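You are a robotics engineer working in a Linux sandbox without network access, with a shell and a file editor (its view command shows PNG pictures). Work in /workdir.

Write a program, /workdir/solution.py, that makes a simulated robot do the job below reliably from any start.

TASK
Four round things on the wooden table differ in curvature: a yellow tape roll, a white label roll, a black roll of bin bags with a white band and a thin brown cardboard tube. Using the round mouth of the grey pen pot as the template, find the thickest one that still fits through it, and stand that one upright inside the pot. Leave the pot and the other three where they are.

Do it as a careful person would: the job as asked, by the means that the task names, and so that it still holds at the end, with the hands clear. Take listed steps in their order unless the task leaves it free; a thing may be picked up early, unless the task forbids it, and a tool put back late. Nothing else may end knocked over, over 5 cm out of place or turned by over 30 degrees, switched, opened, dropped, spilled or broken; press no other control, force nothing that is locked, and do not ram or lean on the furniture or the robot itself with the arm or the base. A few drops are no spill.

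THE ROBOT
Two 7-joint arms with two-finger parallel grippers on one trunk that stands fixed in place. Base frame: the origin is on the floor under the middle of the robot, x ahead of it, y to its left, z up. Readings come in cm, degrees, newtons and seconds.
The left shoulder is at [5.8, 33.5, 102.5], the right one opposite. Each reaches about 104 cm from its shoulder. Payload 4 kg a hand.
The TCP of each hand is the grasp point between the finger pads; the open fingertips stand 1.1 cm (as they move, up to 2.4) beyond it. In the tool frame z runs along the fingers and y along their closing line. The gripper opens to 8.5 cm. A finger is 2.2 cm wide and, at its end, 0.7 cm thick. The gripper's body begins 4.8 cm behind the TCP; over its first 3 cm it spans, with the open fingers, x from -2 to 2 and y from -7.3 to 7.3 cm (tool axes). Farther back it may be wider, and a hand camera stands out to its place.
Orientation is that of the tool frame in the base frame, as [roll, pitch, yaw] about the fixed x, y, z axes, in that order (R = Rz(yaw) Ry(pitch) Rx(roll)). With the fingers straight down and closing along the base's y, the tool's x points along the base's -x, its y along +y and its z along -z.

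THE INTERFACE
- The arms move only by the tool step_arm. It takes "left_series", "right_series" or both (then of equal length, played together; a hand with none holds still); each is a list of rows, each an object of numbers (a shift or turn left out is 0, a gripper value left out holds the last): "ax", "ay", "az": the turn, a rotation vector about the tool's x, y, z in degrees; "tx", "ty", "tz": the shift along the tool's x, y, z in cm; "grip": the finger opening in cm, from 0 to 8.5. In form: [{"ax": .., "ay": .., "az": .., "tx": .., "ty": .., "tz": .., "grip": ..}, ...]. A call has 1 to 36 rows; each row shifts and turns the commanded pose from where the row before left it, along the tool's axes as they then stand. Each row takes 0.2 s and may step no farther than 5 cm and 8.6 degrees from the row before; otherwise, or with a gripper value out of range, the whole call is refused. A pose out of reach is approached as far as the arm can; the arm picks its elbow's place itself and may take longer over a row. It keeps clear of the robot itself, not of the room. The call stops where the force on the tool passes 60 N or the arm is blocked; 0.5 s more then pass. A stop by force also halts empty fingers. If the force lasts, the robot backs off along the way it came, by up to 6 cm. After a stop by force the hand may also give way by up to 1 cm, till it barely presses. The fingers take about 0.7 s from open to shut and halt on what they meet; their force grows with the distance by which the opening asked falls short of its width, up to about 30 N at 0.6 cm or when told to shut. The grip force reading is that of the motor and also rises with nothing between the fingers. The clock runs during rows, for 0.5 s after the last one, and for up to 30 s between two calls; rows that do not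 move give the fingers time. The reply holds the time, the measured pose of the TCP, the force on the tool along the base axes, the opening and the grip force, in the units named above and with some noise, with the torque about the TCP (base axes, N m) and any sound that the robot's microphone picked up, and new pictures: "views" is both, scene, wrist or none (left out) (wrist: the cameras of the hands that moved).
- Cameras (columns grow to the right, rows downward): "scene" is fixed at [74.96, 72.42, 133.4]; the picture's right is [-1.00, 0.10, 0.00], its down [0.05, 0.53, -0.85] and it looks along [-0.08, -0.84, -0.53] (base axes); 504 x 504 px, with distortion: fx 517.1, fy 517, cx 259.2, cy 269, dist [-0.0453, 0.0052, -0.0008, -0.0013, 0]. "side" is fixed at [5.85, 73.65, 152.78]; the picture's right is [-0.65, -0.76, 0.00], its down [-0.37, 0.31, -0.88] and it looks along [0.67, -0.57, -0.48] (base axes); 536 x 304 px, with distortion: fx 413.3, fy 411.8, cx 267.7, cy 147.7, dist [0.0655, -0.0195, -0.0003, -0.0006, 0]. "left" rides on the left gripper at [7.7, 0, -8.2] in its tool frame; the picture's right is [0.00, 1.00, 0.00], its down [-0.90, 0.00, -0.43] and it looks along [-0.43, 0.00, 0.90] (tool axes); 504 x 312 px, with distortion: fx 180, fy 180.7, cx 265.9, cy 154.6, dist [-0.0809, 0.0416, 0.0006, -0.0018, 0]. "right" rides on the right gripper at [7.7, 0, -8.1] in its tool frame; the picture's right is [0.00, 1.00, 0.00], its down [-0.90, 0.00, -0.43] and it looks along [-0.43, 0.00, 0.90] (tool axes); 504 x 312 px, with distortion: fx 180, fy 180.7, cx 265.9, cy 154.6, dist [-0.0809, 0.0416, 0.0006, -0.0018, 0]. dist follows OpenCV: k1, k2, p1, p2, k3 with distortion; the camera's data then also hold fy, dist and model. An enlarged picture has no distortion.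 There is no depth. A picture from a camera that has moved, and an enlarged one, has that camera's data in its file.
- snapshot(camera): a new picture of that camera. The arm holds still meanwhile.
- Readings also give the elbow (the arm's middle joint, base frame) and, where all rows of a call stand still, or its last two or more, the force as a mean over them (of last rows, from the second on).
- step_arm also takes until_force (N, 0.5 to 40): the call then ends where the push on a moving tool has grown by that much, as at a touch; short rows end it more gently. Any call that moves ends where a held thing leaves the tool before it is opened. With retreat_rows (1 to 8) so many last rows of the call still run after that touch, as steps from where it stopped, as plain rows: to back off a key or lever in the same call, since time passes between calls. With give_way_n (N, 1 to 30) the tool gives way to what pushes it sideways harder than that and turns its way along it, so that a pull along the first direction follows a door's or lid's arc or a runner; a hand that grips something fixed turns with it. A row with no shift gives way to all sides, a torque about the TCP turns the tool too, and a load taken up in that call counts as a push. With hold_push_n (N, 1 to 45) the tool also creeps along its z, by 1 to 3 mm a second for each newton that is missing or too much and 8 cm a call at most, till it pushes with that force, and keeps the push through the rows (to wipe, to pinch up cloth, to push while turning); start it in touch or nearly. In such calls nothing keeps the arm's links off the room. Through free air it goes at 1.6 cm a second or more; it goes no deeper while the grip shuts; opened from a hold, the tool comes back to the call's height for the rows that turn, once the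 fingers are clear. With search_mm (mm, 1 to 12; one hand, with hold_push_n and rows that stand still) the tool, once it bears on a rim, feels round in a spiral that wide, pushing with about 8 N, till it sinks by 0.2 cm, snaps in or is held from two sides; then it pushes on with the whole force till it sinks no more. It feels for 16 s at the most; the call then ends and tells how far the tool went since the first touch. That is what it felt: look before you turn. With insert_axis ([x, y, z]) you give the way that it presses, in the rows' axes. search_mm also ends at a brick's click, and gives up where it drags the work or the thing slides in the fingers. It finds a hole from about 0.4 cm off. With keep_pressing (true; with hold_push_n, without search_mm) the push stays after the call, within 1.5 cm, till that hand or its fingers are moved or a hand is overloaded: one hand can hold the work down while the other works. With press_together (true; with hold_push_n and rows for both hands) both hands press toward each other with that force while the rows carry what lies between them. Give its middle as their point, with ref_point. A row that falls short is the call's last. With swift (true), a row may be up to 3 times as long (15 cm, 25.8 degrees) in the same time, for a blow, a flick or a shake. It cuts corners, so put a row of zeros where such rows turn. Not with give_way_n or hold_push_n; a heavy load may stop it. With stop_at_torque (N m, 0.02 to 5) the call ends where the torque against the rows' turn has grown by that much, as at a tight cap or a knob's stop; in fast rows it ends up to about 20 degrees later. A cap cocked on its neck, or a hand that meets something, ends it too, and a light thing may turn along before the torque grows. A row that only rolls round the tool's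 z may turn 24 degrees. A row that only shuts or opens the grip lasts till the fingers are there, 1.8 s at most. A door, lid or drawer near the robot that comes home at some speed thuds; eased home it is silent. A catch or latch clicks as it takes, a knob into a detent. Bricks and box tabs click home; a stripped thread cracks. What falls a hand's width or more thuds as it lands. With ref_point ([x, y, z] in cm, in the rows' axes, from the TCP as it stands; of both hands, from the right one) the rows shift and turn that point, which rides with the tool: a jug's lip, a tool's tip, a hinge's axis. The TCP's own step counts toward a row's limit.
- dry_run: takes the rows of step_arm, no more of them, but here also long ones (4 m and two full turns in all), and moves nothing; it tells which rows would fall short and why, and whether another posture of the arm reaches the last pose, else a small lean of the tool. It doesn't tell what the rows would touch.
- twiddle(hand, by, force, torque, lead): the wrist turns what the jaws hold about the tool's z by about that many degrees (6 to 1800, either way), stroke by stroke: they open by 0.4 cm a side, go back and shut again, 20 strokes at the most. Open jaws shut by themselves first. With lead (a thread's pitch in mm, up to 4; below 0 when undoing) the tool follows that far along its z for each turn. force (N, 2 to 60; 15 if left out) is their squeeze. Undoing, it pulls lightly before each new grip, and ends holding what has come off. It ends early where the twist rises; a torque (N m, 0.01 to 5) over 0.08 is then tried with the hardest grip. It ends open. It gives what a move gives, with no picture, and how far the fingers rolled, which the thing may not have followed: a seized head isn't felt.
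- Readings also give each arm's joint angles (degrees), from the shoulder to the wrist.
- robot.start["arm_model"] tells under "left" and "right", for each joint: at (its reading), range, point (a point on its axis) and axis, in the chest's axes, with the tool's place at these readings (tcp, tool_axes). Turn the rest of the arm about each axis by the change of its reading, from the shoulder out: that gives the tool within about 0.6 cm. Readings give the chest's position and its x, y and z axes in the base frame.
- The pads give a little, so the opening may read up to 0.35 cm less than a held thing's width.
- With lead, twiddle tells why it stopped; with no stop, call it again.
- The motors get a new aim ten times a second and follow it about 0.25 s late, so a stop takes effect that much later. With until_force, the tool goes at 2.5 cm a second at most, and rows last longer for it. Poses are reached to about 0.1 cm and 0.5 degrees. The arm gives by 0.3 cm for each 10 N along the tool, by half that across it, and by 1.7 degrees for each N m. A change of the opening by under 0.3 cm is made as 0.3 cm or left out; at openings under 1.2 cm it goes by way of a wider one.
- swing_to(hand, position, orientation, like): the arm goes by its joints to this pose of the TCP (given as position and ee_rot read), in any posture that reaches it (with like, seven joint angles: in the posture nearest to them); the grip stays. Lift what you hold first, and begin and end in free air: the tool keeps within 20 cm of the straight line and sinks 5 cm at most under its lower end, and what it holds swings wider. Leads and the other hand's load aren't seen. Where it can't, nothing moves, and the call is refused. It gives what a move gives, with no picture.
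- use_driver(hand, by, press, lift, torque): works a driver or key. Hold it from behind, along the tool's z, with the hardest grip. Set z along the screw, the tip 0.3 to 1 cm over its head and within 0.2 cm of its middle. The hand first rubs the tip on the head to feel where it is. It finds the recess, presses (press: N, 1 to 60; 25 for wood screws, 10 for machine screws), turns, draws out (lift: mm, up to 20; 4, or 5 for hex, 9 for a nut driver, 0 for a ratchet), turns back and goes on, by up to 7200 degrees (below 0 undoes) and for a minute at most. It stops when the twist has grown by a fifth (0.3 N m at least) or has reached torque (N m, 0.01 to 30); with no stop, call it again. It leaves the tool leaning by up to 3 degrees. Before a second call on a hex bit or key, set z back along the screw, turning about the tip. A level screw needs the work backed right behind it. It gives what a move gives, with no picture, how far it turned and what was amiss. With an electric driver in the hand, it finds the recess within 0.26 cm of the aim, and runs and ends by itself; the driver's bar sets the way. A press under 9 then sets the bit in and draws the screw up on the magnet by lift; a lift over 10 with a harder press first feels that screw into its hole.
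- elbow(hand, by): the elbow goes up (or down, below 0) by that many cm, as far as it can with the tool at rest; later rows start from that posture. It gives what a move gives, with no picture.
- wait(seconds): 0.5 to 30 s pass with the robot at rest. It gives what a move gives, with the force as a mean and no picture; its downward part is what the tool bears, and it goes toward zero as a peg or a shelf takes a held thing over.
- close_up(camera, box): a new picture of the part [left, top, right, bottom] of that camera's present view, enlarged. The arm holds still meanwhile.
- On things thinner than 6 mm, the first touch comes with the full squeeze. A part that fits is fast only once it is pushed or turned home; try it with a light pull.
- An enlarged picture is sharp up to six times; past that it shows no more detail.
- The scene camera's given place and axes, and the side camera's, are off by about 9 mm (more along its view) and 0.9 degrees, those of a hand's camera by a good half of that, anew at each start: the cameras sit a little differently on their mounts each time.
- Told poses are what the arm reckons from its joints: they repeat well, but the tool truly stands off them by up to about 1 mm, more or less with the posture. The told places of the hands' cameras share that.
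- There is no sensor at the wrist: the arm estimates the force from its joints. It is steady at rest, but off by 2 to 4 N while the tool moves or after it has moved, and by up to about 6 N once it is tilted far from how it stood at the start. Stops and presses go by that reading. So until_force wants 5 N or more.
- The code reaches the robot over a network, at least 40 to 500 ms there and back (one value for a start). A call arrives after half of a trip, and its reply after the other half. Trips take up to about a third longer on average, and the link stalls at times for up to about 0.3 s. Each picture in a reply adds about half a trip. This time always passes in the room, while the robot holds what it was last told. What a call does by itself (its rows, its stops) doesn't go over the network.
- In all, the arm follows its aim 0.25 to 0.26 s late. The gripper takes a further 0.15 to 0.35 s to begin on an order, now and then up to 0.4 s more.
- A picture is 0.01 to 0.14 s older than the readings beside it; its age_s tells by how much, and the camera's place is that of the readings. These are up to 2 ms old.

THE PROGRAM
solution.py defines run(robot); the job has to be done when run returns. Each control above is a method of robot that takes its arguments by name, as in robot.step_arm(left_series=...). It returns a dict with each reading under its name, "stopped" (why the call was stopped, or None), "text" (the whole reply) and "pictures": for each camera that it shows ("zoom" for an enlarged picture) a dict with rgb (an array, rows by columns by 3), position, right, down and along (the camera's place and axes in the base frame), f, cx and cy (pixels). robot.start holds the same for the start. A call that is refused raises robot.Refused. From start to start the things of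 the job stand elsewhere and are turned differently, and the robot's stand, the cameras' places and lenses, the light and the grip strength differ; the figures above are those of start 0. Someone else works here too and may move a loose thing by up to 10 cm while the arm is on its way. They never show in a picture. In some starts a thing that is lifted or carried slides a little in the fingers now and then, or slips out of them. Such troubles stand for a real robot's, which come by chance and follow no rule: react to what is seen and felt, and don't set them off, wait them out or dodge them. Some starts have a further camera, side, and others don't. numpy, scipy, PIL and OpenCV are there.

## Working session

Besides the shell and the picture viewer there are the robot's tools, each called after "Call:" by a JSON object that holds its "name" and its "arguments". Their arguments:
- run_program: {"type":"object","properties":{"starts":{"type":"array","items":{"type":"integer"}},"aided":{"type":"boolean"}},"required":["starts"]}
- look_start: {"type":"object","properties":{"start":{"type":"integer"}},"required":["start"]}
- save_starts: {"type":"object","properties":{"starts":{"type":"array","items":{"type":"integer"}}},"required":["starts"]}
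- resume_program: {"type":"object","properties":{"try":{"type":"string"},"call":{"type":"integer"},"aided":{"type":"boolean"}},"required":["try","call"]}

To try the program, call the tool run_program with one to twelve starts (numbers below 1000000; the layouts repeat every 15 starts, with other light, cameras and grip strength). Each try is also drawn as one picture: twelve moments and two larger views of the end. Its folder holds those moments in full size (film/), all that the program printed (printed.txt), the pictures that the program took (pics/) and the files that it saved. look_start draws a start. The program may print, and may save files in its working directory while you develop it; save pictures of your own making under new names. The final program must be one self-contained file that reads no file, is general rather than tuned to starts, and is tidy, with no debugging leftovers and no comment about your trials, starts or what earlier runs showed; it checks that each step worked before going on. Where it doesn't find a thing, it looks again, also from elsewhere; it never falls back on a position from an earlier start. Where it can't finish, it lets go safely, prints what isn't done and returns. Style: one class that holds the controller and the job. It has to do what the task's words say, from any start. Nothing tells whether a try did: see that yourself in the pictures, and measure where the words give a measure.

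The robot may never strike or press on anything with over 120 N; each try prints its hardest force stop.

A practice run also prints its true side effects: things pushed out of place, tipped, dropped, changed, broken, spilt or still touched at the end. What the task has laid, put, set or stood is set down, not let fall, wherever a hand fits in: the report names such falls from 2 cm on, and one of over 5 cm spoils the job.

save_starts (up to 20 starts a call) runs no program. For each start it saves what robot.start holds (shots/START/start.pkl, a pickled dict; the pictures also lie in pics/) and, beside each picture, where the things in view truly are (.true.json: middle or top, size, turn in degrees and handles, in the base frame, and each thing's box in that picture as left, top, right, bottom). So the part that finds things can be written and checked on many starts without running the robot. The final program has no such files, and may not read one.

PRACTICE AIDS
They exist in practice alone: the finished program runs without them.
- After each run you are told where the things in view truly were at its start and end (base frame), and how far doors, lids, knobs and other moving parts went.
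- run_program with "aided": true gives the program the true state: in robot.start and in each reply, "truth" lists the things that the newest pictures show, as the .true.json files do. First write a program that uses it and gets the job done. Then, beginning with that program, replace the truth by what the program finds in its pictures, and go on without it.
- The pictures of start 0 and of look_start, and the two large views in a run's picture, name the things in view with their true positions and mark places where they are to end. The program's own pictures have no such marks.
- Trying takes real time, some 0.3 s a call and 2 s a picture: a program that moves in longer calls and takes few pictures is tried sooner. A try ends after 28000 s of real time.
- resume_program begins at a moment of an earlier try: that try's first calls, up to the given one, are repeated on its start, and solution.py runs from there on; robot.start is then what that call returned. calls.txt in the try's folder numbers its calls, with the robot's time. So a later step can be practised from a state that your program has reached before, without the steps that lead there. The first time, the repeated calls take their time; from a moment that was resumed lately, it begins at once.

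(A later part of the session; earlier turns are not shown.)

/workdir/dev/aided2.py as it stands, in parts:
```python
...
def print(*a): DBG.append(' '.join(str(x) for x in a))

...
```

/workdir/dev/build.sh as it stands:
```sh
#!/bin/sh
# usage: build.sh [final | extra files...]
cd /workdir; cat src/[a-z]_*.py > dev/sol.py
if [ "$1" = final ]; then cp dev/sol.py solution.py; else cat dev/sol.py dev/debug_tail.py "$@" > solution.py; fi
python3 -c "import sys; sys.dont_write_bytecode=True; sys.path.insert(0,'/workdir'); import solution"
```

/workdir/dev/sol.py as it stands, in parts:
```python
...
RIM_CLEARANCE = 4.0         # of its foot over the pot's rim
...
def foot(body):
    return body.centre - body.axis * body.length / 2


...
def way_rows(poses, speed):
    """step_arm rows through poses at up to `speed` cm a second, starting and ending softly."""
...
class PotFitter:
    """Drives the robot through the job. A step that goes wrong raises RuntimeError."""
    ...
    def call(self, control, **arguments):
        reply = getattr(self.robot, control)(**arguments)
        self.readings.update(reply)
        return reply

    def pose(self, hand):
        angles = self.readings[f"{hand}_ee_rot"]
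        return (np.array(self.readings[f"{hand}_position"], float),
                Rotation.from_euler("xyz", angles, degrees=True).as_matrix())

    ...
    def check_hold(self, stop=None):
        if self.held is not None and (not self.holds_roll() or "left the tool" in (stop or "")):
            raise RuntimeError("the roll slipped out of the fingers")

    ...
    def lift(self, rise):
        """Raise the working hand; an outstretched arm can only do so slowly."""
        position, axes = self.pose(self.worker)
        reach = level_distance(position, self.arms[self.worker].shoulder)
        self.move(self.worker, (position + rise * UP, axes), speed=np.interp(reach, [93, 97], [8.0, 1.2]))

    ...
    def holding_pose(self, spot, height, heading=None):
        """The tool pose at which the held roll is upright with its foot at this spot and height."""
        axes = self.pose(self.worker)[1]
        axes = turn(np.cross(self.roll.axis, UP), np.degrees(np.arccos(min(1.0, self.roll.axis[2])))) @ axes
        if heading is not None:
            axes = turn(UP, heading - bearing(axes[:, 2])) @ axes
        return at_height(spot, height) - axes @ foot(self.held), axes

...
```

Call:
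{"name": "run_program", "arguments": {"starts": [1,2,3,4,5,7,8,9,10,11,13,17], "aided": true}}

```text
start 1: the program ran to its end; ended at 162 s after 112 calls; force stops 0; side effects: none; picture: runs/007_start1/film.png
truly, at the start (base frame, cm): roll of bin bags middle [68.8, 31.9, 84.9], turned -42.0 degrees; pen pot top [82.0, -11.3, 75.8], turned 46.0 degrees; empty roll core middle [70.2, 4.0, 77.0], turned -88.0 degrees; pen pot middle [82.0, -11.3, 80.3], turned 46.0 degrees
truly, at the end (base frame, cm): roll of bin bags middle [82.1, -11.4, 85.3], turned -62.0 degrees; pen pot top [82.0, -11.3, 75.8], turned 46.0 degrees
The mouth is 7.6 cm wide; the roll of bin bags 5.2, the label roll 8.2, the tape roll 10.7, the cardboard tube 3.0.
The thickest that fits is the roll of bin bags.
Setback: the roll has slid down in the fingers.
Done: the roll of bin bags stands upright in the pot.

start 2: the program ran to its end; ended at 111 s after 82 calls; force stops 0; side effects: none; picture: runs/007_start2/film.png
truly, at the start (base frame, cm): roll of bin bags middle [92.3, 14.1, 84.9], turned 142.0 degrees; pen pot top [74.8, -30.5, 75.8], turned -40.0 degrees; pen pot middle [74.8, -30.5, 80.3], turned -40.0 degrees; empty roll core middle [67.6, 0.7, 77.0], turned -90.0 degrees
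truly, at the end (base frame, cm): roll of bin bags middle [75.1, -30.6, 85.3], turned 102.0 degrees; pen pot top [74.8, -30.5, 75.8], turned -40.0 degrees
The mouth is 7.6 cm wide; the roll of bin bags 5.1, the label roll 8.2, the tape roll 10.8, the cardboard tube 3.1.
The thickest that fits is the roll of bin bags.
Done: the roll of bin bags stands upright in the pot.

start 3: the program ran to its end; ended at 79 s after 71 calls; force stops 0; side effects: none; picture: runs/007_start3/film.png
truly, at the start (base frame, cm): roll of bin bags middle [76.9, 20.1, 84.9], turned 173.0 degrees; pen pot top [80.4, 9.5, 75.8], turned -174.0 degrees; empty roll core middle [62.8, 3.4, 77.0], turned -85.0 degrees; pen pot middle [80.4, 9.5, 80.3], turned -174.0 degrees
truly, at the end (base frame, cm): roll of bin bags middle [80.3, 9.6, 85.3], turned 173.0 degrees; pen pot top [80.4, 9.5, 75.8], turned -174.0 degrees
The mouth is 7.6 cm wide; the roll of bin bags 5.2, the label roll 8.2, the tape roll 10.8, the cardboard tube 3.1.
The thickest that fits is the roll of bin bags.
Done: the roll of bin bags stands upright in the pot.

start 4: the program ran to its end; ended at 143 s after 113 calls; force stops 0; side effects: none; picture: runs/007_start4/film.png
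truly, at the start (base frame, cm): roll of bin bags middle [74.6, 34.0, 84.9], turned -80.0 degrees; pen pot top [80.3, -12.6, 75.8], turned 96.0 degrees; empty roll core middle [65.1, 1.2, 77.0], turned -87.0 degrees; pen pot middle [80.3, -12.6, 80.3], turned 96.0 degrees
truly, at the end (base frame, cm): roll of bin bags middle [80.2, -12.7, 85.3], turned -110.0 degrees; pen pot top [80.3, -12.6, 75.8], turned 96.0 degrees
The mouth is 7.5 cm wide; the roll of bin bags 5.2, the label roll 8.2, the tape roll 10.8, the cardboard tube 3.1.
The thickest that fits is the roll of bin bags.
Setback: the roll has slid down in the fingers.
Done: the roll of bin bags stands upright in the pot.

start 5: the program ran to its end; ended at 91 s after 74 calls; force stops 0; side effects: none; picture: runs/007_start5/film.png
truly, at the start (base frame, cm): roll of bin bags middle [93.6, 31.7, 84.9], turned 121.0 degrees; pen pot top [88.5, 13.9, 75.8], turned -128.0 degrees; empty roll core middle [64.7, 5.4, 77.0], turned -85.0 degrees
truly, at the end (base frame, cm): roll of bin bags middle [88.5, 13.7, 85.3], turned 115.0 degrees; pen pot top [88.5, 13.9, 75.8], turned -128.0 degrees
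The mouth is 7.5 cm wide; the roll of bin bags 5.1, the label roll 8.2, the tape roll 10.8, the cardboard tube 3.1.
The thickest that fits is the roll of bin bags.
Done: the roll of bin bags stands upright in the pot.

start 7: the program ran to its end; ended at 118 s after 112 calls; force stops 0; side effects: none; picture: runs/007_start7/film.png
truly, at the start (base frame, cm): roll of bin bags middle [84.8, 28.8, 84.9], turned 130.0 degrees; pen pot top [80.2, -22.4, 75.8], turned -166.0 degrees; empty roll core middle [63.7, 3.8, 77.0], turned -85.0 degrees
truly, at the end (base frame, cm): roll of bin bags middle [80.4, -22.7, 85.3], turned 91.0 degrees; pen pot top [80.2, -22.4, 75.8], turned -166.0 degrees
The mouth is 7.6 cm wide; the roll of bin bags 5.2, the label roll 8.2, the tape roll 10.8, the cardboard tube 3.1.
The thickest that fits is the roll of bin bags.
Setback: the roll has slid down in the fingers.
Done: the roll of bin bags stands upright in the pot.

start 8: the program ran to its end; ended at 344 s after 238 calls; force stops 0; side effects: none; picture: runs/007_start8/film.png
truly, at the start (base frame, cm): roll of bin bags middle [75.5, 26.7, 84.9], turned 161.0 degrees; pen pot top [85.2, -26.4, 75.8], turned 165.0 degrees; empty roll core middle [68.1, -6.0, 77.0], turned -93.0 degrees; pen pot middle [85.2, -26.4, 80.3], turned 165.0 degrees
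truly, at the end (base frame, cm): roll of bin bags middle [85.0, -26.1, 85.3], turned 126.0 degrees; pen pot top [85.2, -26.4, 75.8], turned 165.0 degrees
The mouth is 7.6 cm wide; the roll of bin bags 5.2, the label roll 8.2, the tape roll 10.8, the cardboard tube 3.1.
The thickest that fits is the roll of bin bags.
Setback: the roll has slid down in the fingers.
Setback: the roll has slid down in the fingers.
Setback: the roll has slid down in the fingers.
Setback: the roll has slid down in the fingers.
Setback: the roll has slid down in the fingers.
Done: the roll of bin bags stands upright in the pot.

start 9: the program ran to its end; ended at 92 s after 74 calls; force stops 0; side effects: none; picture: runs/007_start9/film.png
truly, at the start (base frame, cm): roll of bin bags middle [91.1, -9.7, 84.9], turned 178.0 degrees; pen pot top [69.2, -10.4, 75.8], turned -166.0 degrees; pen pot middle [69.2, -10.4, 80.3], turned -166.0 degrees; empty roll core middle [71.2, -0.2, 77.0], turned -94.0 degrees
truly, at the end (base frame, cm): roll of bin bags middle [69.0, -10.6, 85.3], turned -164.0 degrees; pen pot top [69.2, -10.4, 75.8], turned -166.0 degrees
The mouth is 7.5 cm wide; the roll of bin bags 5.2, the label roll 8.2, the tape roll 10.8, the cardboard tube 3.1.
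The thickest that fits is the roll of bin bags.
Done: the roll of bin bags stands upright in the pot.

start 10: the program ran to its end; ended at 91 s after 82 calls; force stops 0; side effects: none; picture: runs/007_start10/film.png
truly, at the start (base frame, cm): roll of bin bags middle [70.5, 19.1, 84.9], turned 50.0 degrees; pen pot top [87.1, -22.2, 75.8], turned -90.0 degrees; empty roll core middle [68.8, 0.2, 77.0], turned -89.0 degrees; pen pot middle [87.1, -22.2, 80.3], turned -90.0 degrees
truly, at the end (base frame, cm): roll of bin bags middle [86.9, -22.2, 85.3], turned 27.0 degrees; pen pot top [87.1, -22.2, 75.8], turned -90.0 degrees
The mouth is 7.5 cm wide; the roll of bin bags 5.2, the label roll 8.2, the tape roll 10.7, the cardboard tube 3.1.
The thickest that fits is the roll of bin bags.
Done: the roll of bin bags stands upright in the pot.

start 11: the program ran to its end; ended at 133 s after 113 calls; force stops 0; side effects: none; picture: runs/007_start11/film.png
truly, at the start (base frame, cm): roll of bin bags middle [62.1, 5.7, 84.9], turned -93.0 degrees; pen pot top [60.2, -26.3, 75.8], turned -138.0 degrees; pen pot middle [60.2, -26.3, 80.3], turned -138.0 degrees; empty roll core middle [65.6, -11.5, 77.0], turned -96.0 degrees
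truly, at the end (base frame, cm): roll of bin bags middle [60.0, -26.6, 85.3], turned -104.0 degrees; pen pot top [60.2, -26.3, 75.8], turned -138.0 degrees; pen pot middle [60.2, -26.3, 80.3], turned -138.0 degrees
The mouth is 7.6 cm wide; the roll of bin bags 5.3, the label roll 8.2, the tape roll 10.8, the cardboard tube 3.1.
The thickest that fits is the roll of bin bags.
Setback: the roll has slid down in the fingers.
Done: the roll of bin bags stands upright in the pot.

start 13: the program ran to its end; ended at 137 s after 114 calls; force stops 0; side effects: none; picture: runs/007_start13/film.png
truly, at the start (base frame, cm): roll of bin bags middle [89.8, 14.8, 84.9], turned -163.0 degrees; pen pot top [89.7, -39.3, 75.8], turned 96.0 degrees; empty roll core middle [70.7, -5.9, 77.0], turned -96.0 degrees
truly, at the end (base frame, cm): roll of bin bags middle [89.8, -39.4, 85.3], turned 165.0 degrees; pen pot top [89.7, -39.3, 75.8], turned 96.0 degrees
The mouth is 7.5 cm wide; the roll of bin bags 5.1, the label roll 8.2, the tape roll 10.7, the cardboard tube 3.1.
The thickest that fits is the roll of bin bags.
Setback: the roll has slid down in the fingers.
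Done: the roll of bin bags stands upright in the pot.

start 17: the program ran to its end; ended at 139 s after 112 calls; force stops 0; side effects: none; picture: runs/007_start17/film.png
truly, at the start (base frame, cm): roll of bin bags middle [92.3, 14.1, 84.9], turned 142.0 degrees; pen pot top [74.8, -30.5, 75.8], turned -40.0 degrees; empty roll core middle [67.6, 0.7, 77.0], turned -90.0 degrees; pen pot middle [74.8, -30.5, 80.3], turned -40.0 degrees
truly, at the end (base frame, cm): roll of bin bags middle [74.9, -30.1, 85.3], turned 88.0 degrees; pen pot top [74.8, -30.5, 75.8], turned -40.0 degrees
The mouth is 7.6 cm wide; the roll of bin bags 5.1, the label roll 8.2, the tape roll 10.8, the cardboard tube 3.1.
The thickest that fits is the roll of bin bags.
Setback: the roll has slid down in the fingers.
Done: the roll of bin bags stands upright in the pot.
```

```bash
cd /workdir && grep -E "^< watch_held|^! carry|^> put_down|^< plan|^< lower|heard" runs/007_start8/dbg.txt | cut -c1-170; echo; grep -A9 -B3 "^! carry" runs/007_start13/dbg.txt | cut -c1-220
```

```text
< plan_carry <plan right worth 17.2 grasp [75.2 26.8 89.7] z [ 0.31  0.89 -0.34] end z [ 0.77  0.54 -0.34] swivel 0 flip True spot None skew 30.0> 
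< watch_held None <bags [75.17 26.89 89.46] tilt 0.2 head 144> in tool [-4.35  0.02  1.67] agree 0.80 TRUE ([75.3, 26.9, 89.4], 1)
< watch_held None <bags [82.49  9.08 85.32] tilt 9.8 head -88> in tool [-8.23 -0.69  4.73] agree 0.83 TRUE ([82.7, 9.1, 85.2], 9)
! carry RuntimeError('the roll has slid down in the fingers')
> put_down 
< plan_carry <plan right worth 17.6 grasp [82.7 10.6 89.7] z [ 0.85  0.49 -0.17] end z [ 0.97 -0.17 -0.17] swivel 0 flip True spot None skew -15.0> 
< watch_held None <bags [83.01 10.95 85.8 ] tilt 1.0 head -35> in tool [-8.23  0.05  1.93] agree 0.88 TRUE ([83.0, 11.0, 85.9], 1)
! carry RuntimeError('the roll has slid down in the fingers')
> put_down 
< plan_carry <plan right worth 17.6 grasp [82.7 11.1 89.7] z [ 0.85  0.49 -0.17] end z [ 0.97 -0.17 -0.17] swivel 0 flip True spot None skew -15.0> 
< watch_held None <bags [83.14 11.3  84.79] tilt 0.7 head -10> in tool [-9.    0.06  2.09] agree 0.89 TRUE ([83.1, 11.3, 85.0], 0)
! carry RuntimeError('the roll has slid down in the fingers')
> put_down 
< plan_carry <plan right worth 17.6 grasp [82.8 11.3 89.7] z [ 0.85  0.5  -0.17] end z [ 0.97 -0.17 -0.17] swivel 0 flip True spot None skew -15.0> 
< watch_held None <bags [82.9  11.26 89.5 ] tilt 0.1 head -175> in tool [-4.38  0.01  0.88] agree 0.92 TRUE ([83.0, 11.3, 89.4], 0)
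< watch_held None <bags [85.69 -5.56 85.25] tilt 4.9 head -92> in tool [-9.1  -0.61  1.59] agree 0.92 TRUE ([85.9, -5.6, 85.1], 5)
! carry RuntimeError('the roll has slid down in the fingers')
> put_down 
< plan_carry <plan right worth 17.7 grasp [85.6 -4.9 89.7] z [ 0.79  0.55 -0.26] end z [ 0.91  0.33 -0.26] swivel 0 flip True spot None skew 15.0> 
< watch_held None <bags [85.61 -4.96 85.06] tilt 0.6 head -99> in tool [-9.04  0.08  2.32] agree 0.95 TRUE ([85.7, -4.9, 84.9], 0)
! carry RuntimeError('the roll has slid down in the fingers')
> put_down 
< plan_carry <plan right worth 17.8 grasp [85.5 -4.9 89.7] z [ 0.79  0.55 -0.26] end z [ 0.91  0.33 -0.26] swivel 0 flip True spot None skew 15.0> 
< watch_held None <bags [85.57 -4.88 89.46] tilt 0.9 head 149> in tool [-4.55  0.06  1.37] agree 0.92 TRUE ([85.6, -4.8, 89.4], 0)
< watch_held None <bags [ 85.5  -15.8   89.76] tilt 0.1 head 115> in tool [-4.55  0.06  1.37] agree 0.93 TRUE ([85.6, -15.8, 89.7], 1)
< watch_held None <bags [ 85.53 -15.83  99.04] tilt 0.2 head 115> in tool [-4.55  0.06  1.37] agree 0.97 TRUE ([85.6, -15.8, 98.9], 1)
< watch_held None <bags [ 85.18 -26.7   99.05] tilt 1.3 head 137> in tool [-4.5   0.22  1.3 ] agree 0.99 TRUE ([85.2, -26.5, 98.9], 1)
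< watch_held None <bags [ 85.2  -26.5   99.12] tilt 0.1 head -32> in tool [-4.5   0.22  1.3 ] agree 0.99 TRUE ([85.2, -26.3, 98.9], 2)
< watch_held None <bags [ 85.15 -26.44  85.55] tilt 0.0 head -160> in tool [-4.5   0.22  1.3 ] agree 0.62 TRUE ([85.2, -26.3, 85.4], 2)
< lower True 

  #47 step_arm right t=55.3 [86.28, -5.68, 93.58] q=[15, 62, 3, 84, 20, -53, -15] F=[3.3, -0.1, -0.4] w=5.13  
> watch_held 
< watch_held None <bags [88.86 -4.17 85.06] tilt 13.4 head -145> in tool [-8.2  -0.02  3.78] agree 0.86 TRUE ([88.8, -4.2, 85.2], 14)
! carry RuntimeError('the roll has slid down in the fingers')
> put_down 
  #50 step_arm right t=60.6 [89.81, -3.3, 94.32] q=[15, 59, 0, 71, 33, -24, -26] F=[0.9, -1.5, -4.2] w=5.13  
  #51 step_arm right t=61.7 [89.79, -3.28, 94.27] q=[15, 59, 0, 71, 33, -24, -25] F=[0.7, -1.4, -3.8] w=5.13  
  #52 step_arm right t=63.0 [89.84, -3.26, 93.79] q=[15, 59, 0, 71, 32, -25, -25] F=[0.2, -1.7, 2.0] w=5.13  
> withdraw 
  #53 step_arm right t=65.3 [89.84, -3.26, 93.79] q=[15, 59, 0, 71, 32, -25, -25] F=[0.9, -1.2, -1.0] w=8.51  
  #54 step_arm right t=68.0 [81.42, -7.89, 96.58] q=[14, 48, 3, 93, 28, -36, -20] F=[3.6, 0.3, 0.2] w=8.51  
  #55 step_arm right t=70.1 [76.56, -7.26, 108.35] q=[14, 32, -1, 98, 33, -24, -25] F=[2.7, 0.5, -1.4] w=8.51  
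> find_roll 
```

```bash
cd /workdir && cat > dev/stats.py <<'EOF'
import sys,re,glob,numpy as np
num=lambda s:np.array([float(x) for x in re.findall(r'-?\d+\.?\d*(?:e[-+]?\d+)?',s)])
E={}
for f in sorted(sum((glob.glob(f'/workdir/runs/{p}*/dbg.txt') for p in sys.argv[1:]),[])):
    run=f.split('/')[-2]; last=''; prev=''
    for l in open(f):
        if l.startswith('  #'): last=l.split()[0]
        m=re.match(r'< (watch_held|confirm) (?:None )?<(\w+) \[(.*?)\] tilt (\S+).*agree (.*) TRUE \((\[.*\]), (\d+)',l)
        if m:
            e=num(m[3])-num(m[6]); E.setdefault((m[1],m[2]),[]).append((np.linalg.norm(e[:2]),e[2],float(m[4])-int(m[7]),num(m[5]).max(),run+last))
        if l.startswith('< confirm None'): print(run,last,prev.strip(),l.strip())
        if 'Traceback' in l or 'blocked' in l or 'Refused' in l or 'heard' in l: print(run,l.strip()[:200])
        prev=l
for k,v in E.items():
    a=np.array([x[:4] for x in v])
    print(k,len(a),'xy mean %.2f max %.2f (%s)'%(a[:,0].mean(),a[:,0].max(),v[a[:,0].argmax()][4]),'z %.2f..%.2f (%s)'%(a[:,1].min(),a[:,1].max(),v[abs(a[:,1]).argmax()][4]),'tilt err max %.1f (%s)'%(abs(a[:,2]).max(),v[abs(a[:,2]).argmax()][4]),'agree',np.percentile(a[:,3],[0,5,50]).round(2),v[a[:,3].argmin()][4])
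EOF
python3 dev/stats.py 007
```

```text
007_start10 #51 > confirm <pot [ 86.79 -22.21  80.27] tilt 0.0 head 57> < confirm None agree [] TRUE ([87.1, -22.2, 80.3], 0)
007_start10 #51 > confirm <pot [ 84.   -22.    80.27] tilt 0.0 head 0> < confirm None agree [] TRUE ([87.1, -22.2, 80.3], 0)
007_start13 #31 > confirm <pot [ 89.87 -39.39  80.27] tilt 0.0 head 63> < confirm None agree [] TRUE None
007_start13 #31 > confirm <pot [ 88.   -40.    80.26] tilt 0.0 head 0> < confirm None agree [] TRUE None
007_start4 #81 > confirm <pot [ 80.22 -12.68  80.39] tilt 0.0 head 65> < confirm None agree [] TRUE ([80.3, -12.6, 80.3], 0)
007_start4 #81 > confirm <pot [ 71.  -18.   80.4] tilt 0.0 head 0> < confirm None agree [] TRUE ([80.3, -12.6, 80.3], 0)
007_start4 #85 > confirm <pot [ 80.22 -12.68  80.39] tilt 0.0 head 65> < confirm None agree [0.38] TRUE ([80.3, -12.6, 80.3], 0)
007_start4 #85 > confirm <pot [ 72.  -24.   80.4] tilt 0.0 head 0> < confirm None agree [] TRUE ([80.3, -12.6, 80.3], 0)
('confirm', 'bags') 92 xy mean 0.21 max 0.53 (007_start17#77) z -0.43..0.36 (007_start13#106) tilt err max 2.4 (007_start3#39) agree [0.62 0.66 0.93] 007_start10#74
('watch_held', 'bags') 89 xy mean 0.15 max 0.47 (007_start17#89) z -0.34..0.22 (007_start7#43) tilt err max 2.0 (007_start8#224) agree [0.53 0.57 0.87] 007_start11#99
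('confirm', 'pot') 51 xy mean 0.20 max 0.37 (007_start9#56) z -0.21..0.44 (007_start3#63) tilt err max 0.0 (007_start1#56) agree [0.6  0.7  0.87] 007_start13#77
```

Call:
{"name": "run_program", "arguments": {"starts": [100,101,102,103,104,105,106,107,108,109,110,111], "aided": true}}

```text
start 100: the program ran to its end; ended at 130 s after 82 calls; force stops 0; side effects: none; picture: runs/008_start100/film.png
truly, at the start (base frame, cm): roll of bin bags middle [70.5, 19.1, 84.9], turned 50.0 degrees; pen pot top [87.1, -22.2, 75.8], turned -90.0 degrees; empty roll core middle [68.8, 0.2, 77.0], turned -89.0 degrees; pen pot middle [87.1, -22.2, 80.3], turned -90.0 degrees
truly, at the end (base frame, cm): roll of bin bags middle [86.9, -22.0, 85.3], turned 27.0 degrees; pen pot top [87.1, -22.2, 75.8], turned -90.0 degrees
The mouth is 7.5 cm wide; the roll of bin bags 5.2, the label roll 8.2, the tape roll 10.7, the cardboard tube 3.1.
The thickest that fits is the roll of bin bags.
Done: the roll of bin bags stands upright in the pot.

start 101: the program ran to its end; ended at 173 s after 115 calls; force stops 0; side effects: none; picture: runs/008_start101/film.png
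truly, at the start (base frame, cm): roll of bin bags middle [62.1, 5.7, 84.9], turned -93.0 degrees; pen pot top [60.2, -26.3, 75.8], turned -138.0 degrees; pen pot middle [60.2, -26.3, 80.3], turned -138.0 degrees; empty roll core middle [65.6, -11.5, 77.0], turned -96.0 degrees
truly, at the end (base frame, cm): roll of bin bags middle [60.2, -26.5, 85.3], turned -86.0 degrees; pen pot top [60.2, -26.3, 75.8], turned -138.0 degrees; pen pot middle [60.2, -26.3, 80.3], turned -138.0 degrees
The mouth is 7.5 cm wide; the roll of bin bags 5.2, the label roll 8.2, the tape roll 10.8, the cardboard tube 3.1.
The thickest that fits is the roll of bin bags.
Setback: the roll slipped out of the fingers.
Done: the roll of bin bags stands upright in the pot.

start 102: the program ran to its end; ended at 111 s after 74 calls; force stops 0; side effects: none; picture: runs/008_start102/film.png
truly, at the start (base frame, cm): roll of bin bags middle [85.9, 11.8, 84.9], turned 27.0 degrees; pen pot top [91.9, -15.7, 75.8], turned 132.0 degrees; empty roll core middle [69.8, 4.3, 77.0], turned -86.0 degrees
truly, at the end (base frame, cm): roll of bin bags middle [91.6, -15.5, 85.3], turned 16.0 degrees; pen pot top [91.9, -15.7, 75.8], turned 132.0 degrees
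The mouth is 7.5 cm wide; the roll of bin bags 5.2, the label roll 8.2, the tape roll 10.7, the cardboard tube 3.1.
The thickest that fits is the roll of bin bags.
Done: the roll of bin bags stands upright in the pot.

start 103: the program ran to its end; ended at 102 s after 83 calls; force stops 0; side effects: none; picture: runs/008_start103/film.png
truly, at the start (base frame, cm): roll of bin bags middle [89.8, 14.8, 84.9], turned -163.0 degrees; pen pot top [89.7, -39.3, 75.8], turned 96.0 degrees; empty roll core middle [70.7, -5.9, 77.0], turned -96.0 degrees; pen pot middle [89.7, -39.3, 80.3], turned 96.0 degrees
truly, at the end (base frame, cm): roll of bin bags middle [89.9, -39.5, 85.3], turned 156.0 degrees; pen pot top [89.7, -39.3, 75.8], turned 96.0 degrees
The mouth is 7.5 cm wide; the roll of bin bags 5.1, the label roll 8.2, the tape roll 10.7, the cardboard tube 3.1.
The thickest that fits is the roll of bin bags.
Done: the roll of bin bags stands upright in the pot.

start 104: the program ran to its end; ended at 131 s after 74 calls; force stops 0; side effects: none; picture: runs/008_start104/film.png
truly, at the start (base frame, cm): roll of bin bags middle [76.6, -15.8, 84.9], turned 114.0 degrees; pen pot top [70.3, -28.8, 75.8], turned 48.0 degrees; empty roll core middle [63.0, -1.7, 77.0], turned -91.0 degrees; pen pot middle [70.3, -28.8, 80.3], turned 48.0 degrees
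truly, at the end (base frame, cm): roll of bin bags middle [70.3, -28.8, 85.3], turned 113.0 degrees; pen pot top [70.3, -28.8, 75.8], turned 48.0 degrees
The mouth is 7.5 cm wide; the roll of bin bags 5.2, the label roll 8.2, the tape roll 10.7, the cardboard tube 3.1.
The thickest that fits is the roll of bin bags.
Done: the roll of bin bags stands upright in the pot.

start 105: the program ran to its end; ended at 112 s after 78 calls; force stops 0; side effects: none; picture: runs/008_start105/film.png
truly, at the start (base frame, cm): roll of bin bags middle [97.1, -4.0, 84.9], turned 26.0 degrees; pen pot top [91.7, 16.6, 75.8], turned 88.0 degrees; empty roll core middle [70.5, 5.1, 77.0], turned -88.0 degrees; pen pot middle [91.7, 16.6, 80.3], turned 88.0 degrees
truly, at the end (base frame, cm): roll of bin bags middle [92.0, 16.7, 85.4], turned 45.0 degrees; pen pot top [91.7, 16.6, 75.8], turned 88.0 degrees
The mouth is 7.5 cm wide; the roll of bin bags 5.0, the label roll 8.2, the tape roll 10.7, the cardboard tube 3.1.
The thickest that fits is the roll of bin bags.
Done: the roll of bin bags stands upright in the pot.

start 106: the program ran to its end; ended at 103 s after 82 calls; force stops 0; side effects: none; picture: runs/008_start106/film.png
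truly, at the start (base frame, cm): roll of bin bags middle [68.8, 31.9, 84.9], turned -42.0 degrees; pen pot top [82.0, -11.3, 75.8], turned 46.0 degrees; empty roll core middle [70.2, 4.0, 77.0], turned -88.0 degrees; pen pot middle [82.0, -11.3, 80.3], turned 46.0 degrees
truly, at the end (base frame, cm): roll of bin bags middle [81.8, -11.6, 85.3], turned -49.0 degrees; pen pot top [82.0, -11.3, 75.8], turned 46.0 degrees
The mouth is 7.6 cm wide; the roll of bin bags 5.3, the label roll 8.3, the tape roll 10.8, the cardboard tube 3.1.
The thickest that fits is the roll of bin bags.
Done: the roll of bin bags stands upright in the pot.

start 107: the program ran to its end; ended at 156 s after 114 calls; force stops 0; side effects: none; picture: runs/008_start107/film.png
truly, at the start (base frame, cm): roll of bin bags middle [92.3, 14.1, 84.9], turned 142.0 degrees; pen pot top [74.8, -30.5, 75.8], turned -40.0 degrees; empty roll core middle [67.6, 0.7, 77.0], turned -90.0 degrees; pen pot middle [74.8, -30.5, 80.3], turned -40.0 degrees
truly, at the end (base frame, cm): roll of bin bags middle [74.6, -30.2, 85.3], turned 82.0 degrees; pen pot top [74.8, -30.5, 75.8], turned -40.0 degrees
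The mouth is 7.6 cm wide; the roll of bin bags 5.2, the label roll 8.2, the tape roll 10.8, the cardboard tube 3.1.
The thickest that fits is the roll of bin bags.
Setback: the roll has slid down in the fingers.
Done: the roll of bin bags stands upright in the pot.

start 108: the program ran to its end; ended at 87 s after 70 calls; force stops 0; side effects: none; picture: runs/008_start108/film.png
truly, at the start (base frame, cm): roll of bin bags middle [76.9, 20.1, 84.9], turned 173.0 degrees; pen pot top [80.4, 9.5, 75.8], turned -174.0 degrees; empty roll core middle [62.8, 3.4, 77.0], turned -85.0 degrees
truly, at the end (base frame, cm): roll of bin bags middle [80.7, 9.3, 85.3], turned 171.0 degrees; pen pot top [80.4, 9.5, 75.8], turned -174.0 degrees
The mouth is 7.5 cm wide; the roll of bin bags 5.2, the label roll 8.2, the tape roll 10.7, the cardboard tube 3.1.
The thickest that fits is the roll of bin bags.
Done: the roll of bin bags stands upright in the pot.

start 109: the program ran to its end; ended at 108 s after 82 calls; force stops 0; side effects: none; picture: runs/008_start109/film.png
truly, at the start (base frame, cm): roll of bin bags middle [74.6, 34.0, 84.9], turned -80.0 degrees; pen pot top [80.3, -12.6, 75.8], turned 96.0 degrees; empty roll core middle [65.1, 1.2, 77.0], turned -87.0 degrees; pen pot middle [80.3, -12.6, 80.3], turned 96.0 degrees
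truly, at the end (base frame, cm): roll of bin bags middle [80.4, -12.6, 85.3], turned -91.0 degrees; pen pot top [80.3, -12.6, 75.8], turned 96.0 degrees
The mouth is 7.4 cm wide; the roll of bin bags 5.1, the label roll 8.2, the tape roll 10.7, the cardboard tube 3.1.
The thickest that fits is the roll of bin bags.
Done: the roll of bin bags stands upright in the pot.

start 110: the program ran to its end; ended at 105 s after 74 calls; force stops 0; side effects: none; picture: runs/008_start110/film.png
truly, at the start (base frame, cm): roll of bin bags middle [93.6, 31.7, 84.9], turned 121.0 degrees; pen pot top [88.5, 13.9, 75.8], turned -128.0 degrees; empty roll core middle [64.7, 5.4, 77.0], turned -85.0 degrees
truly, at the end (base frame, cm): roll of bin bags middle [88.3, 13.4, 85.3], turned 116.0 degrees; pen pot top [88.5, 13.9, 75.8], turned -128.0 degrees
The mouth is 7.6 cm wide; the roll of bin bags 5.1, the label roll 8.2, the tape roll 10.8, the cardboard tube 3.1.
The thickest that fits is the roll of bin bags.
Done: the roll of bin bags stands upright in the pot.

start 111: the program ran to its end; ended at 100 s after 79 calls; force stops 0; side effects: none; picture: runs/008_start111/film.png
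truly, at the start (base frame, cm): roll of bin bags middle [86.4, 0.5, 84.9], turned -95.0 degrees; pen pot top [85.9, -16.2, 75.8], turned 157.0 degrees; empty roll core middle [66.4, -9.7, 77.0], turned -95.0 degrees; pen pot middle [85.9, -16.2, 80.3], turned 157.0 degrees
truly, at the end (base frame, cm): roll of bin bags middle [85.8, -16.3, 85.3], turned -98.0 degrees; pen pot top [85.9, -16.2, 75.8], turned 157.0 degrees
The mouth is 7.6 cm wide; the roll of bin bags 5.2, the label roll 8.2, the tape roll 10.8, the cardboard tube 3.1.
The thickest that fits is the roll of bin bags.
Done: the roll of bin bags stands upright in the pot.
```

```bash
cd /workdir && python3 dev/stats.py 008 | cut -c1-220 | tail -12; cat > dev/x_drop.py <<'EOF'

# practice only: let go of the roll once while it is high
_bop=PotFitter.bring_over_pot; _done=[]
def _bop2(self):
    if not _done:
        _done.append(1)
        rng=np.random.default_rng(int(self.robot.start['pictures']['left']['rgb'].sum()))
        pot=self.things['pot']; rim=pot.centre[2]+pot.length/2
        self.lift(rim+RIM_CLEARANCE-foot(self.roll)[2])
        f=rng.uniform(0.0,1.0)
        rows=way_rows([self.pose(self.worker),self.holding_pose(pot.centre,foot(self.roll)[2])],10.0)+[{'tx':0.0} for _ in range(6)]
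        k=int(f*(len(rows)-9)); rows[k]['grip']=5.8; rows[k+4]['grip']=0.0
        print('drop at',k,len(rows)-6)
        stop=self.call('step_arm',**{f'{self.worker}_series':rows})['stopped']
        self.check_hold(stop)
    return _bop(self)
PotFitter.bring_over_pot=_bop2
EOF
dev/build.sh dev/x_drop.py
```

```text
008_start107 #104 > confirm <bags [ 75.   -30.    85.32] tilt 0.0 head 0> < confirm None agree [0.47 0.47 0.58 0.55] TRUE ([74.6, -30.2, 85.3], 0)
008_start108 #43 > confirm <pot [80.64  9.39 80.2 ] tilt 0.1 head 81> < confirm None agree [] TRUE ([80.4, 9.5, 80.3], 0)
008_start108 #43 > confirm <pot [71.    2.   80.19] tilt 0.0 head 0> < confirm None agree [] TRUE ([80.4, 9.5, 80.3], 0)
008_start111 #31 > confirm <tape [103.88  -7.78  77.92] tilt 0.0 head -11> < confirm None agree [0.4] TRUE None
008_start111 #31 > confirm <tape [106.    -8.    77.89] tilt 0.0 head 0> < confirm None agree [0.36] TRUE None
008_start111 #37 > confirm <tape [103.88  -7.78  77.92] tilt 0.0 head -11> < confirm None agree [0.4] TRUE None
008_start111 #37 > confirm <tape [106.    -8.    77.89] tilt 0.0 head 0> < confirm None agree [0.37] TRUE None
008_start111 #47 > confirm <pot [ 85.94 -16.34  80.47] tilt 0.0 head 76> < confirm None agree [0.25] TRUE ([85.9, -16.2, 80.3], 0)
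008_start111 #47 > confirm <pot [ 80.   -26.    80.46] tilt 0.0 head 0> < confirm None agree [] TRUE ([85.9, -16.2, 80.3], 0)
('confirm', 'bags') 56 xy mean 0.24 max 0.51 (008_start109#31) z -0.55..0.43 (008_start104#66) tilt err max 2.0 (008_start110#66) agree [0.59 0.62 0.88] 008_start104#66
('watch_held', 'bags') 74 xy mean 0.22 max 0.59 (008_start107#51) z -0.40..0.74 (008_start107#51) tilt err max 3.5 (008_start100#68) agree [0.48 0.51 0.84] 008_start104#60
('confirm', 'pot') 38 xy mean 0.18 max 0.33 (008_start108#47) z -0.35..0.45 (008_start102#66) tilt err max 0.0 (008_start100#59) agree [0.73 0.78 0.85] 008_start108#47
```

Call:
{"name": "run_program", "arguments": {"starts": [120,121,122,123,124,125,126,127,128,129,131,133], "aided": true}}

```text
start 120: the program ran to its end; ended at 179 s after 153 calls; force stops 0; side effects: none; picture: runs/009_start120/film.png
truly, at the start (base frame, cm): roll of bin bags middle [97.1, -4.0, 84.9], turned 26.0 degrees; pen pot top [91.7, 16.6, 75.8], turned 88.0 degrees; empty roll core middle [70.5, 5.1, 77.0], turned -88.0 degrees
truly, at the end (base frame, cm): roll of bin bags middle [104.5, 20.4, 78.0], turned 142.0 degrees; pen pot top [91.5, 16.5, 75.8], turned 87.0 degrees
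The mouth is 7.6 cm wide; the roll of bin bags 5.0, the label roll 8.2, the tape roll 10.8, the cardboard tube 3.1.
The thickest that fits is the roll of bin bags.
drop at 3 8
Setback: the roll slipped out of the fingers.
Setback: neither hand can take the roll where it is.
Setback: neither hand can take the roll where it is.
Setback: neither hand can take the roll where it is.
Setback: neither hand can take the roll where it is.
Setback: neither hand can take the roll where it is.
Setback: neither hand can take the roll where it is.
Setback: neither hand can take the roll where it is.
Setback: neither hand can take the roll where it is.
Setback: neither hand can take the roll where it is.
Setback: neither hand can take the roll where it is.
Setback: neither hand can take the roll where it is.
Not done: nothing has been stood in the pot.

start 121: the program ran to its end; ended at 211 s after 151 calls; force stops 0; side effects: none; picture: runs/009_start121/film.png
truly, at the start (base frame, cm): roll of bin bags middle [68.8, 31.9, 84.9], turned -42.0 degrees; pen pot top [82.0, -11.3, 75.8], turned 46.0 degrees; empty roll core middle [70.2, 4.0, 77.0], turned -88.0 degrees
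truly, at the end (base frame, cm): roll of bin bags middle [81.9, -12.6, 85.3], turned 80.0 degrees; pen pot top [81.8, -12.5, 75.8], turned 47.0 degrees
The mouth is 7.6 cm wide; the roll of bin bags 5.2, the label roll 8.2, the tape roll 10.8, the cardboard tube 3.1.
The thickest that fits is the roll of bin bags.
drop at 2 8
Setback: the roll slipped out of the fingers.
Done: the roll of bin bags stands upright in the pot.

start 122: the program ran to its end; ended at 177 s after 112 calls; force stops 0; side effects: none; picture: runs/009_start122/film.png
truly, at the start (base frame, cm): roll of bin bags middle [92.3, 14.1, 84.9], turned 142.0 degrees; pen pot top [74.8, -30.5, 75.8], turned -40.0 degrees; empty roll core middle [67.6, 0.7, 77.0], turned -90.0 degrees; pen pot middle [74.8, -30.5, 80.3], turned -40.0 degrees
truly, at the end (base frame, cm): roll of bin bags middle [75.5, -30.5, 85.3], turned 104.0 degrees; pen pot top [74.9, -30.5, 75.8], turned -40.0 degrees
The mouth is 7.5 cm wide; the roll of bin bags 5.1, the label roll 8.2, the tape roll 10.7, the cardboard tube 3.1.
The thickest that fits is the roll of bin bags.
drop at 3 8
Setback: the roll does not go down into the pot.
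Done: the roll of bin bags stands upright in the pot.

start 123: the program ran to its end; ended at 100 s after 81 calls; force stops 0; side effects: none; picture: runs/009_start123/film.png
truly, at the start (base frame, cm): roll of bin bags middle [76.9, 20.1, 84.9], turned 173.0 degrees; pen pot top [80.4, 9.5, 75.8], turned -174.0 degrees; empty roll core middle [62.8, 3.4, 77.0], turned -85.0 degrees
truly, at the end (base frame, cm): roll of bin bags middle [80.6, 9.2, 85.3], turned -180.0 degrees; pen pot top [80.6, 9.4, 75.8], turned -176.0 degrees
The mouth is 7.6 cm wide; the roll of bin bags 5.2, the label roll 8.2, the tape roll 10.7, the cardboard tube 3.1.
The thickest that fits is the roll of bin bags.
drop at 3 9
Done: the roll of bin bags stands upright in the pot.

start 124: the program ran to its end; ended at 256 s after 151 calls; force stops 0; side effects: none; picture: runs/009_start124/film.png
truly, at the start (base frame, cm): roll of bin bags middle [74.6, 34.0, 84.9], turned -80.0 degrees; pen pot top [80.3, -12.6, 75.8], turned 96.0 degrees; empty roll core middle [65.1, 1.2, 77.0], turned -87.0 degrees; pen pot middle [80.3, -12.6, 80.3], turned 96.0 degrees
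truly, at the end (base frame, cm): roll of bin bags middle [80.2, -13.8, 85.3], turned 45.0 degrees; pen pot top [80.1, -13.9, 75.8], turned 99.0 degrees
The mouth is 7.6 cm wide; the roll of bin bags 5.1, the label roll 8.2, the tape roll 10.7, the cardboard tube 3.1.
The thickest that fits is the roll of bin bags.
drop at 1 8
Setback: the roll slipped out of the fingers.
Done: the roll of bin bags stands upright in the pot.

start 125: the program ran to its end; ended at 166 s after 138 calls; force stops 0; side effects: none; picture: runs/009_start125/film.png
truly, at the start (base frame, cm): roll of bin bags middle [93.6, 31.7, 84.9], turned 121.0 degrees; pen pot top [88.5, 13.9, 75.8], turned -128.0 degrees; empty roll core middle [64.7, 5.4, 77.0], turned -85.0 degrees
truly, at the end (base frame, cm): roll of bin bags middle [88.7, 14.0, 85.3], turned 127.0 degrees; pen pot top [88.5, 13.9, 75.8], turned -128.0 degrees
The mouth is 7.5 cm wide; the roll of bin bags 5.1, the label roll 8.2, the tape roll 10.7, the cardboard tube 3.0.
The thickest that fits is the roll of bin bags.
drop at 2 8
Setback: the roll slipped out of the fingers.
Setback: the roll has slid down in the fingers.
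Done: the roll of bin bags stands upright in the pot.

start 126: the program ran to its end; ended at 213 s after 160 calls; force stops 0; side effects: tape was pushed out of place; picture: runs/009_start126/film.png
truly, at the start (base frame, cm): roll of bin bags middle [86.4, 0.5, 84.9], turned -95.0 degrees; pen pot top [85.9, -16.2, 75.8], turned 157.0 degrees; empty roll core middle [66.4, -9.7, 77.0], turned -95.0 degrees
truly, at the end (base frame, cm): roll of bin bags middle [87.6, 14.6, 78.0], turned 113.0 degrees; pen pot top [85.9, -16.2, 75.8], turned 157.0 degrees
The mouth is 7.5 cm wide; the roll of bin bags 5.1, the label roll 8.2, the tape roll 10.7, the cardboard tube 3.1.
The thickest that fits is the roll of bin bags.
drop at 1 8
Setback: the roll slipped out of the fingers.
Setback: neither hand can take the roll where it is.
Setback: neither hand can take the roll where it is.
Setback: neither hand can take the roll where it is.
Setback: neither hand can take the roll where it is.
Setback: neither hand can take the roll where it is.
Setback: neither hand can take the roll where it is.
Setback: neither hand can take the roll where it is.
Setback: neither hand can take the roll where it is.
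Setback: neither hand can take the roll where it is.
Setback: neither hand can take the roll where it is.
Setback: neither hand can take the roll where it is.
Not done: nothing has been stood in the pot.

start 127: the program ran to its end; ended at 173 s after 136 calls; force stops 0; side effects: none; picture: runs/009_start127/film.png
truly, at the start (base frame, cm): roll of bin bags middle [84.8, 28.7, 84.9], turned 130.0 degrees; pen pot top [80.2, -22.4, 75.8], turned -166.0 degrees; empty roll core middle [63.7, 3.8, 77.0], turned -85.0 degrees; pen pot middle [80.2, -22.4, 80.3], turned -166.0 degrees
truly, at the end (base frame, cm): roll of bin bags middle [79.9, -19.7, 85.3], turned 57.0 degrees; pen pot top [79.9, -20.7, 75.8], turned -171.0 degrees
The mouth is 7.6 cm wide; the roll of bin bags 5.2, the label roll 8.2, the tape roll 10.8, the cardboard tube 3.1.
The thickest that fits is the roll of bin bags.
Setback: the roll has slid down in the fingers.
Setback: the roll slipped out of the fingers.
drop at 5 9
Setback: the roll cannot be made out in the fingers.
Done: the roll of bin bags stands upright in the pot.

start 128: the program ran to its end; ended at 307 s after 252 calls; force stops 0; side effects: none; picture: runs/009_start128/film.png
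truly, at the start (base frame, cm): roll of bin bags middle [75.5, 26.8, 84.9], turned 161.0 degrees; pen pot top [85.3, -26.4, 75.8], turned 165.0 degrees; empty roll core middle [68.1, -6.0, 77.0], turned -93.0 degrees
truly, at the end (base frame, cm): roll of bin bags middle [88.2, -5.2, 78.0], turned 164.0 degrees; pen pot top [85.3, -26.4, 75.8], turned 165.0 degrees
The mouth is 7.6 cm wide; the roll of bin bags 5.1, the label roll 8.2, the tape roll 10.8, the cardboard tube 3.1.
The thickest that fits is the roll of bin bags.
Setback: the roll has slid down in the fingers.
Setback: the roll has slid down in the fingers.
Setback: the roll has slid down in the fingers.
Setback: the roll has slid down in the fingers.
drop at 0 8
Setback: the roll slipped out of the fingers.
Setback: neither hand can take the roll where it is.
Setback: neither hand can take the roll where it is.
Setback: neither hand can take the roll where it is.
Setback: neither hand can take the roll where it is.
Setback: neither hand can take the roll where it is.
Setback: neither hand can take the roll where it is.
Setback: neither hand can take the roll where it is.
Not done: nothing has been stood in the pot.

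start 129: the program ran to its end; ended at 179 s after 152 calls; force stops 0; side effects: none; picture: runs/009_start129/film.png
truly, at the start (base frame, cm): roll of bin bags middle [91.1, -9.7, 84.9], turned 178.0 degrees; pen pot top [69.2, -10.4, 75.8], turned -166.0 degrees; pen pot middle [69.2, -10.4, 80.3], turned -166.0 degrees; empty roll core middle [71.2, -0.2, 77.0], turned -94.0 degrees
truly, at the end (base frame, cm): roll of bin bags middle [87.6, -2.9, 78.0], turned 128.0 degrees; pen pot top [69.2, -10.4, 75.8], turned -166.0 degrees
The mouth is 7.6 cm wide; the roll of bin bags 5.1, the label roll 8.2, the tape roll 10.8, the cardboard tube 3.1.
The thickest that fits is the roll of bin bags.
drop at 0 8
Setback: the roll slipped out of the fingers.
Setback: neither hand can take the roll where it is.
Setback: neither hand can take the roll where it is.
Setback: neither hand can take the roll where it is.
Setback: neither hand can take the roll where it is.
Setback: neither hand can take the roll where it is.
Setback: neither hand can take the roll where it is.
Setback: neither hand can take the roll where it is.
Setback: neither hand can take the roll where it is.
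Setback: neither hand can take the roll where it is.
Setback: neither hand can take the roll where it is.
Setback: neither hand can take the roll where it is.
Not done: nothing has been stood in the pot.

start 131: the program ran to its end; ended at 574 s after 387 calls; force stops 0; side effects: none; picture: runs/009_start131/film.png
truly, at the start (base frame, cm): roll of bin bags middle [62.1, 5.7, 84.9], turned -93.0 degrees; pen pot top [60.2, -26.3, 75.8], turned -138.0 degrees; pen pot middle [60.2, -26.3, 80.3], turned -138.0 degrees; empty roll core middle [65.6, -11.5, 77.0], turned -96.0 degrees
truly, at the end (base frame, cm): roll of bin bags middle [60.3, -26.4, 85.3], turned 101.0 degrees; pen pot top [60.2, -26.4, 75.8], turned -138.0 degrees; pen pot middle [60.2, -26.4, 80.3], turned -138.0 degrees
The mouth is 7.6 cm wide; the roll of bin bags 5.2, the label roll 8.2, the tape roll 10.8, the cardboard tube 3.1.
The thickest that fits is the roll of bin bags.
Setback: the roll has slid down in the fingers.
Setback: the roll has slid down in the fingers.
Setback: the roll has slid down in the fingers.
Setback: the roll has slid down in the fingers.
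Setback: the roll has slid down in the fingers.
Setback: the roll has slid down in the fingers.
drop at 4 8
Setback: the roll slipped out of the fingers.
Setback: the roll slipped out of the fingers.
Setback: the roll slipped out of the fingers.
Done: the roll of bin bags stands upright in the pot.

start 133: the program ran to its end; ended at 152 s after 161 calls; force stops 0; side effects: none; picture: runs/009_start133/film.png
truly, at the start (base frame, cm): roll of bin bags middle [89.8, 14.8, 84.9], turned -163.0 degrees; pen pot top [89.7, -39.3, 75.8], turned 96.0 degrees; empty roll core middle [70.7, -5.9, 77.0], turned -96.0 degrees
truly, at the end (base frame, cm): roll of bin bags middle [93.9, -21.6, 78.0], turned 157.0 degrees; pen pot top [89.7, -39.7, 75.8], turned 96.0 degrees
The mouth is 7.6 cm wide; the roll of bin bags 5.2, the label roll 8.3, the tape roll 10.8, the cardboard tube 3.1.
The thickest that fits is the roll of bin bags.
drop at 2 8
Setback: the roll slipped out of the fingers.
Setback: neither hand can take the roll where it is.
Setback: neither hand can take the roll where it is.
Setback: neither hand can take the roll where it is.
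Setback: neither hand can take the roll where it is.
Setback: neither hand can take the roll where it is.
Setback: neither hand can take the roll where it is.
Setback: neither hand can take the roll where it is.
Setback: neither hand can take the roll where it is.
Setback: neither hand can take the roll where it is.
Setback: neither hand can take the roll where it is.
Setback: neither hand can take the roll where it is.
Not done: nothing has been stood in the pot.
```

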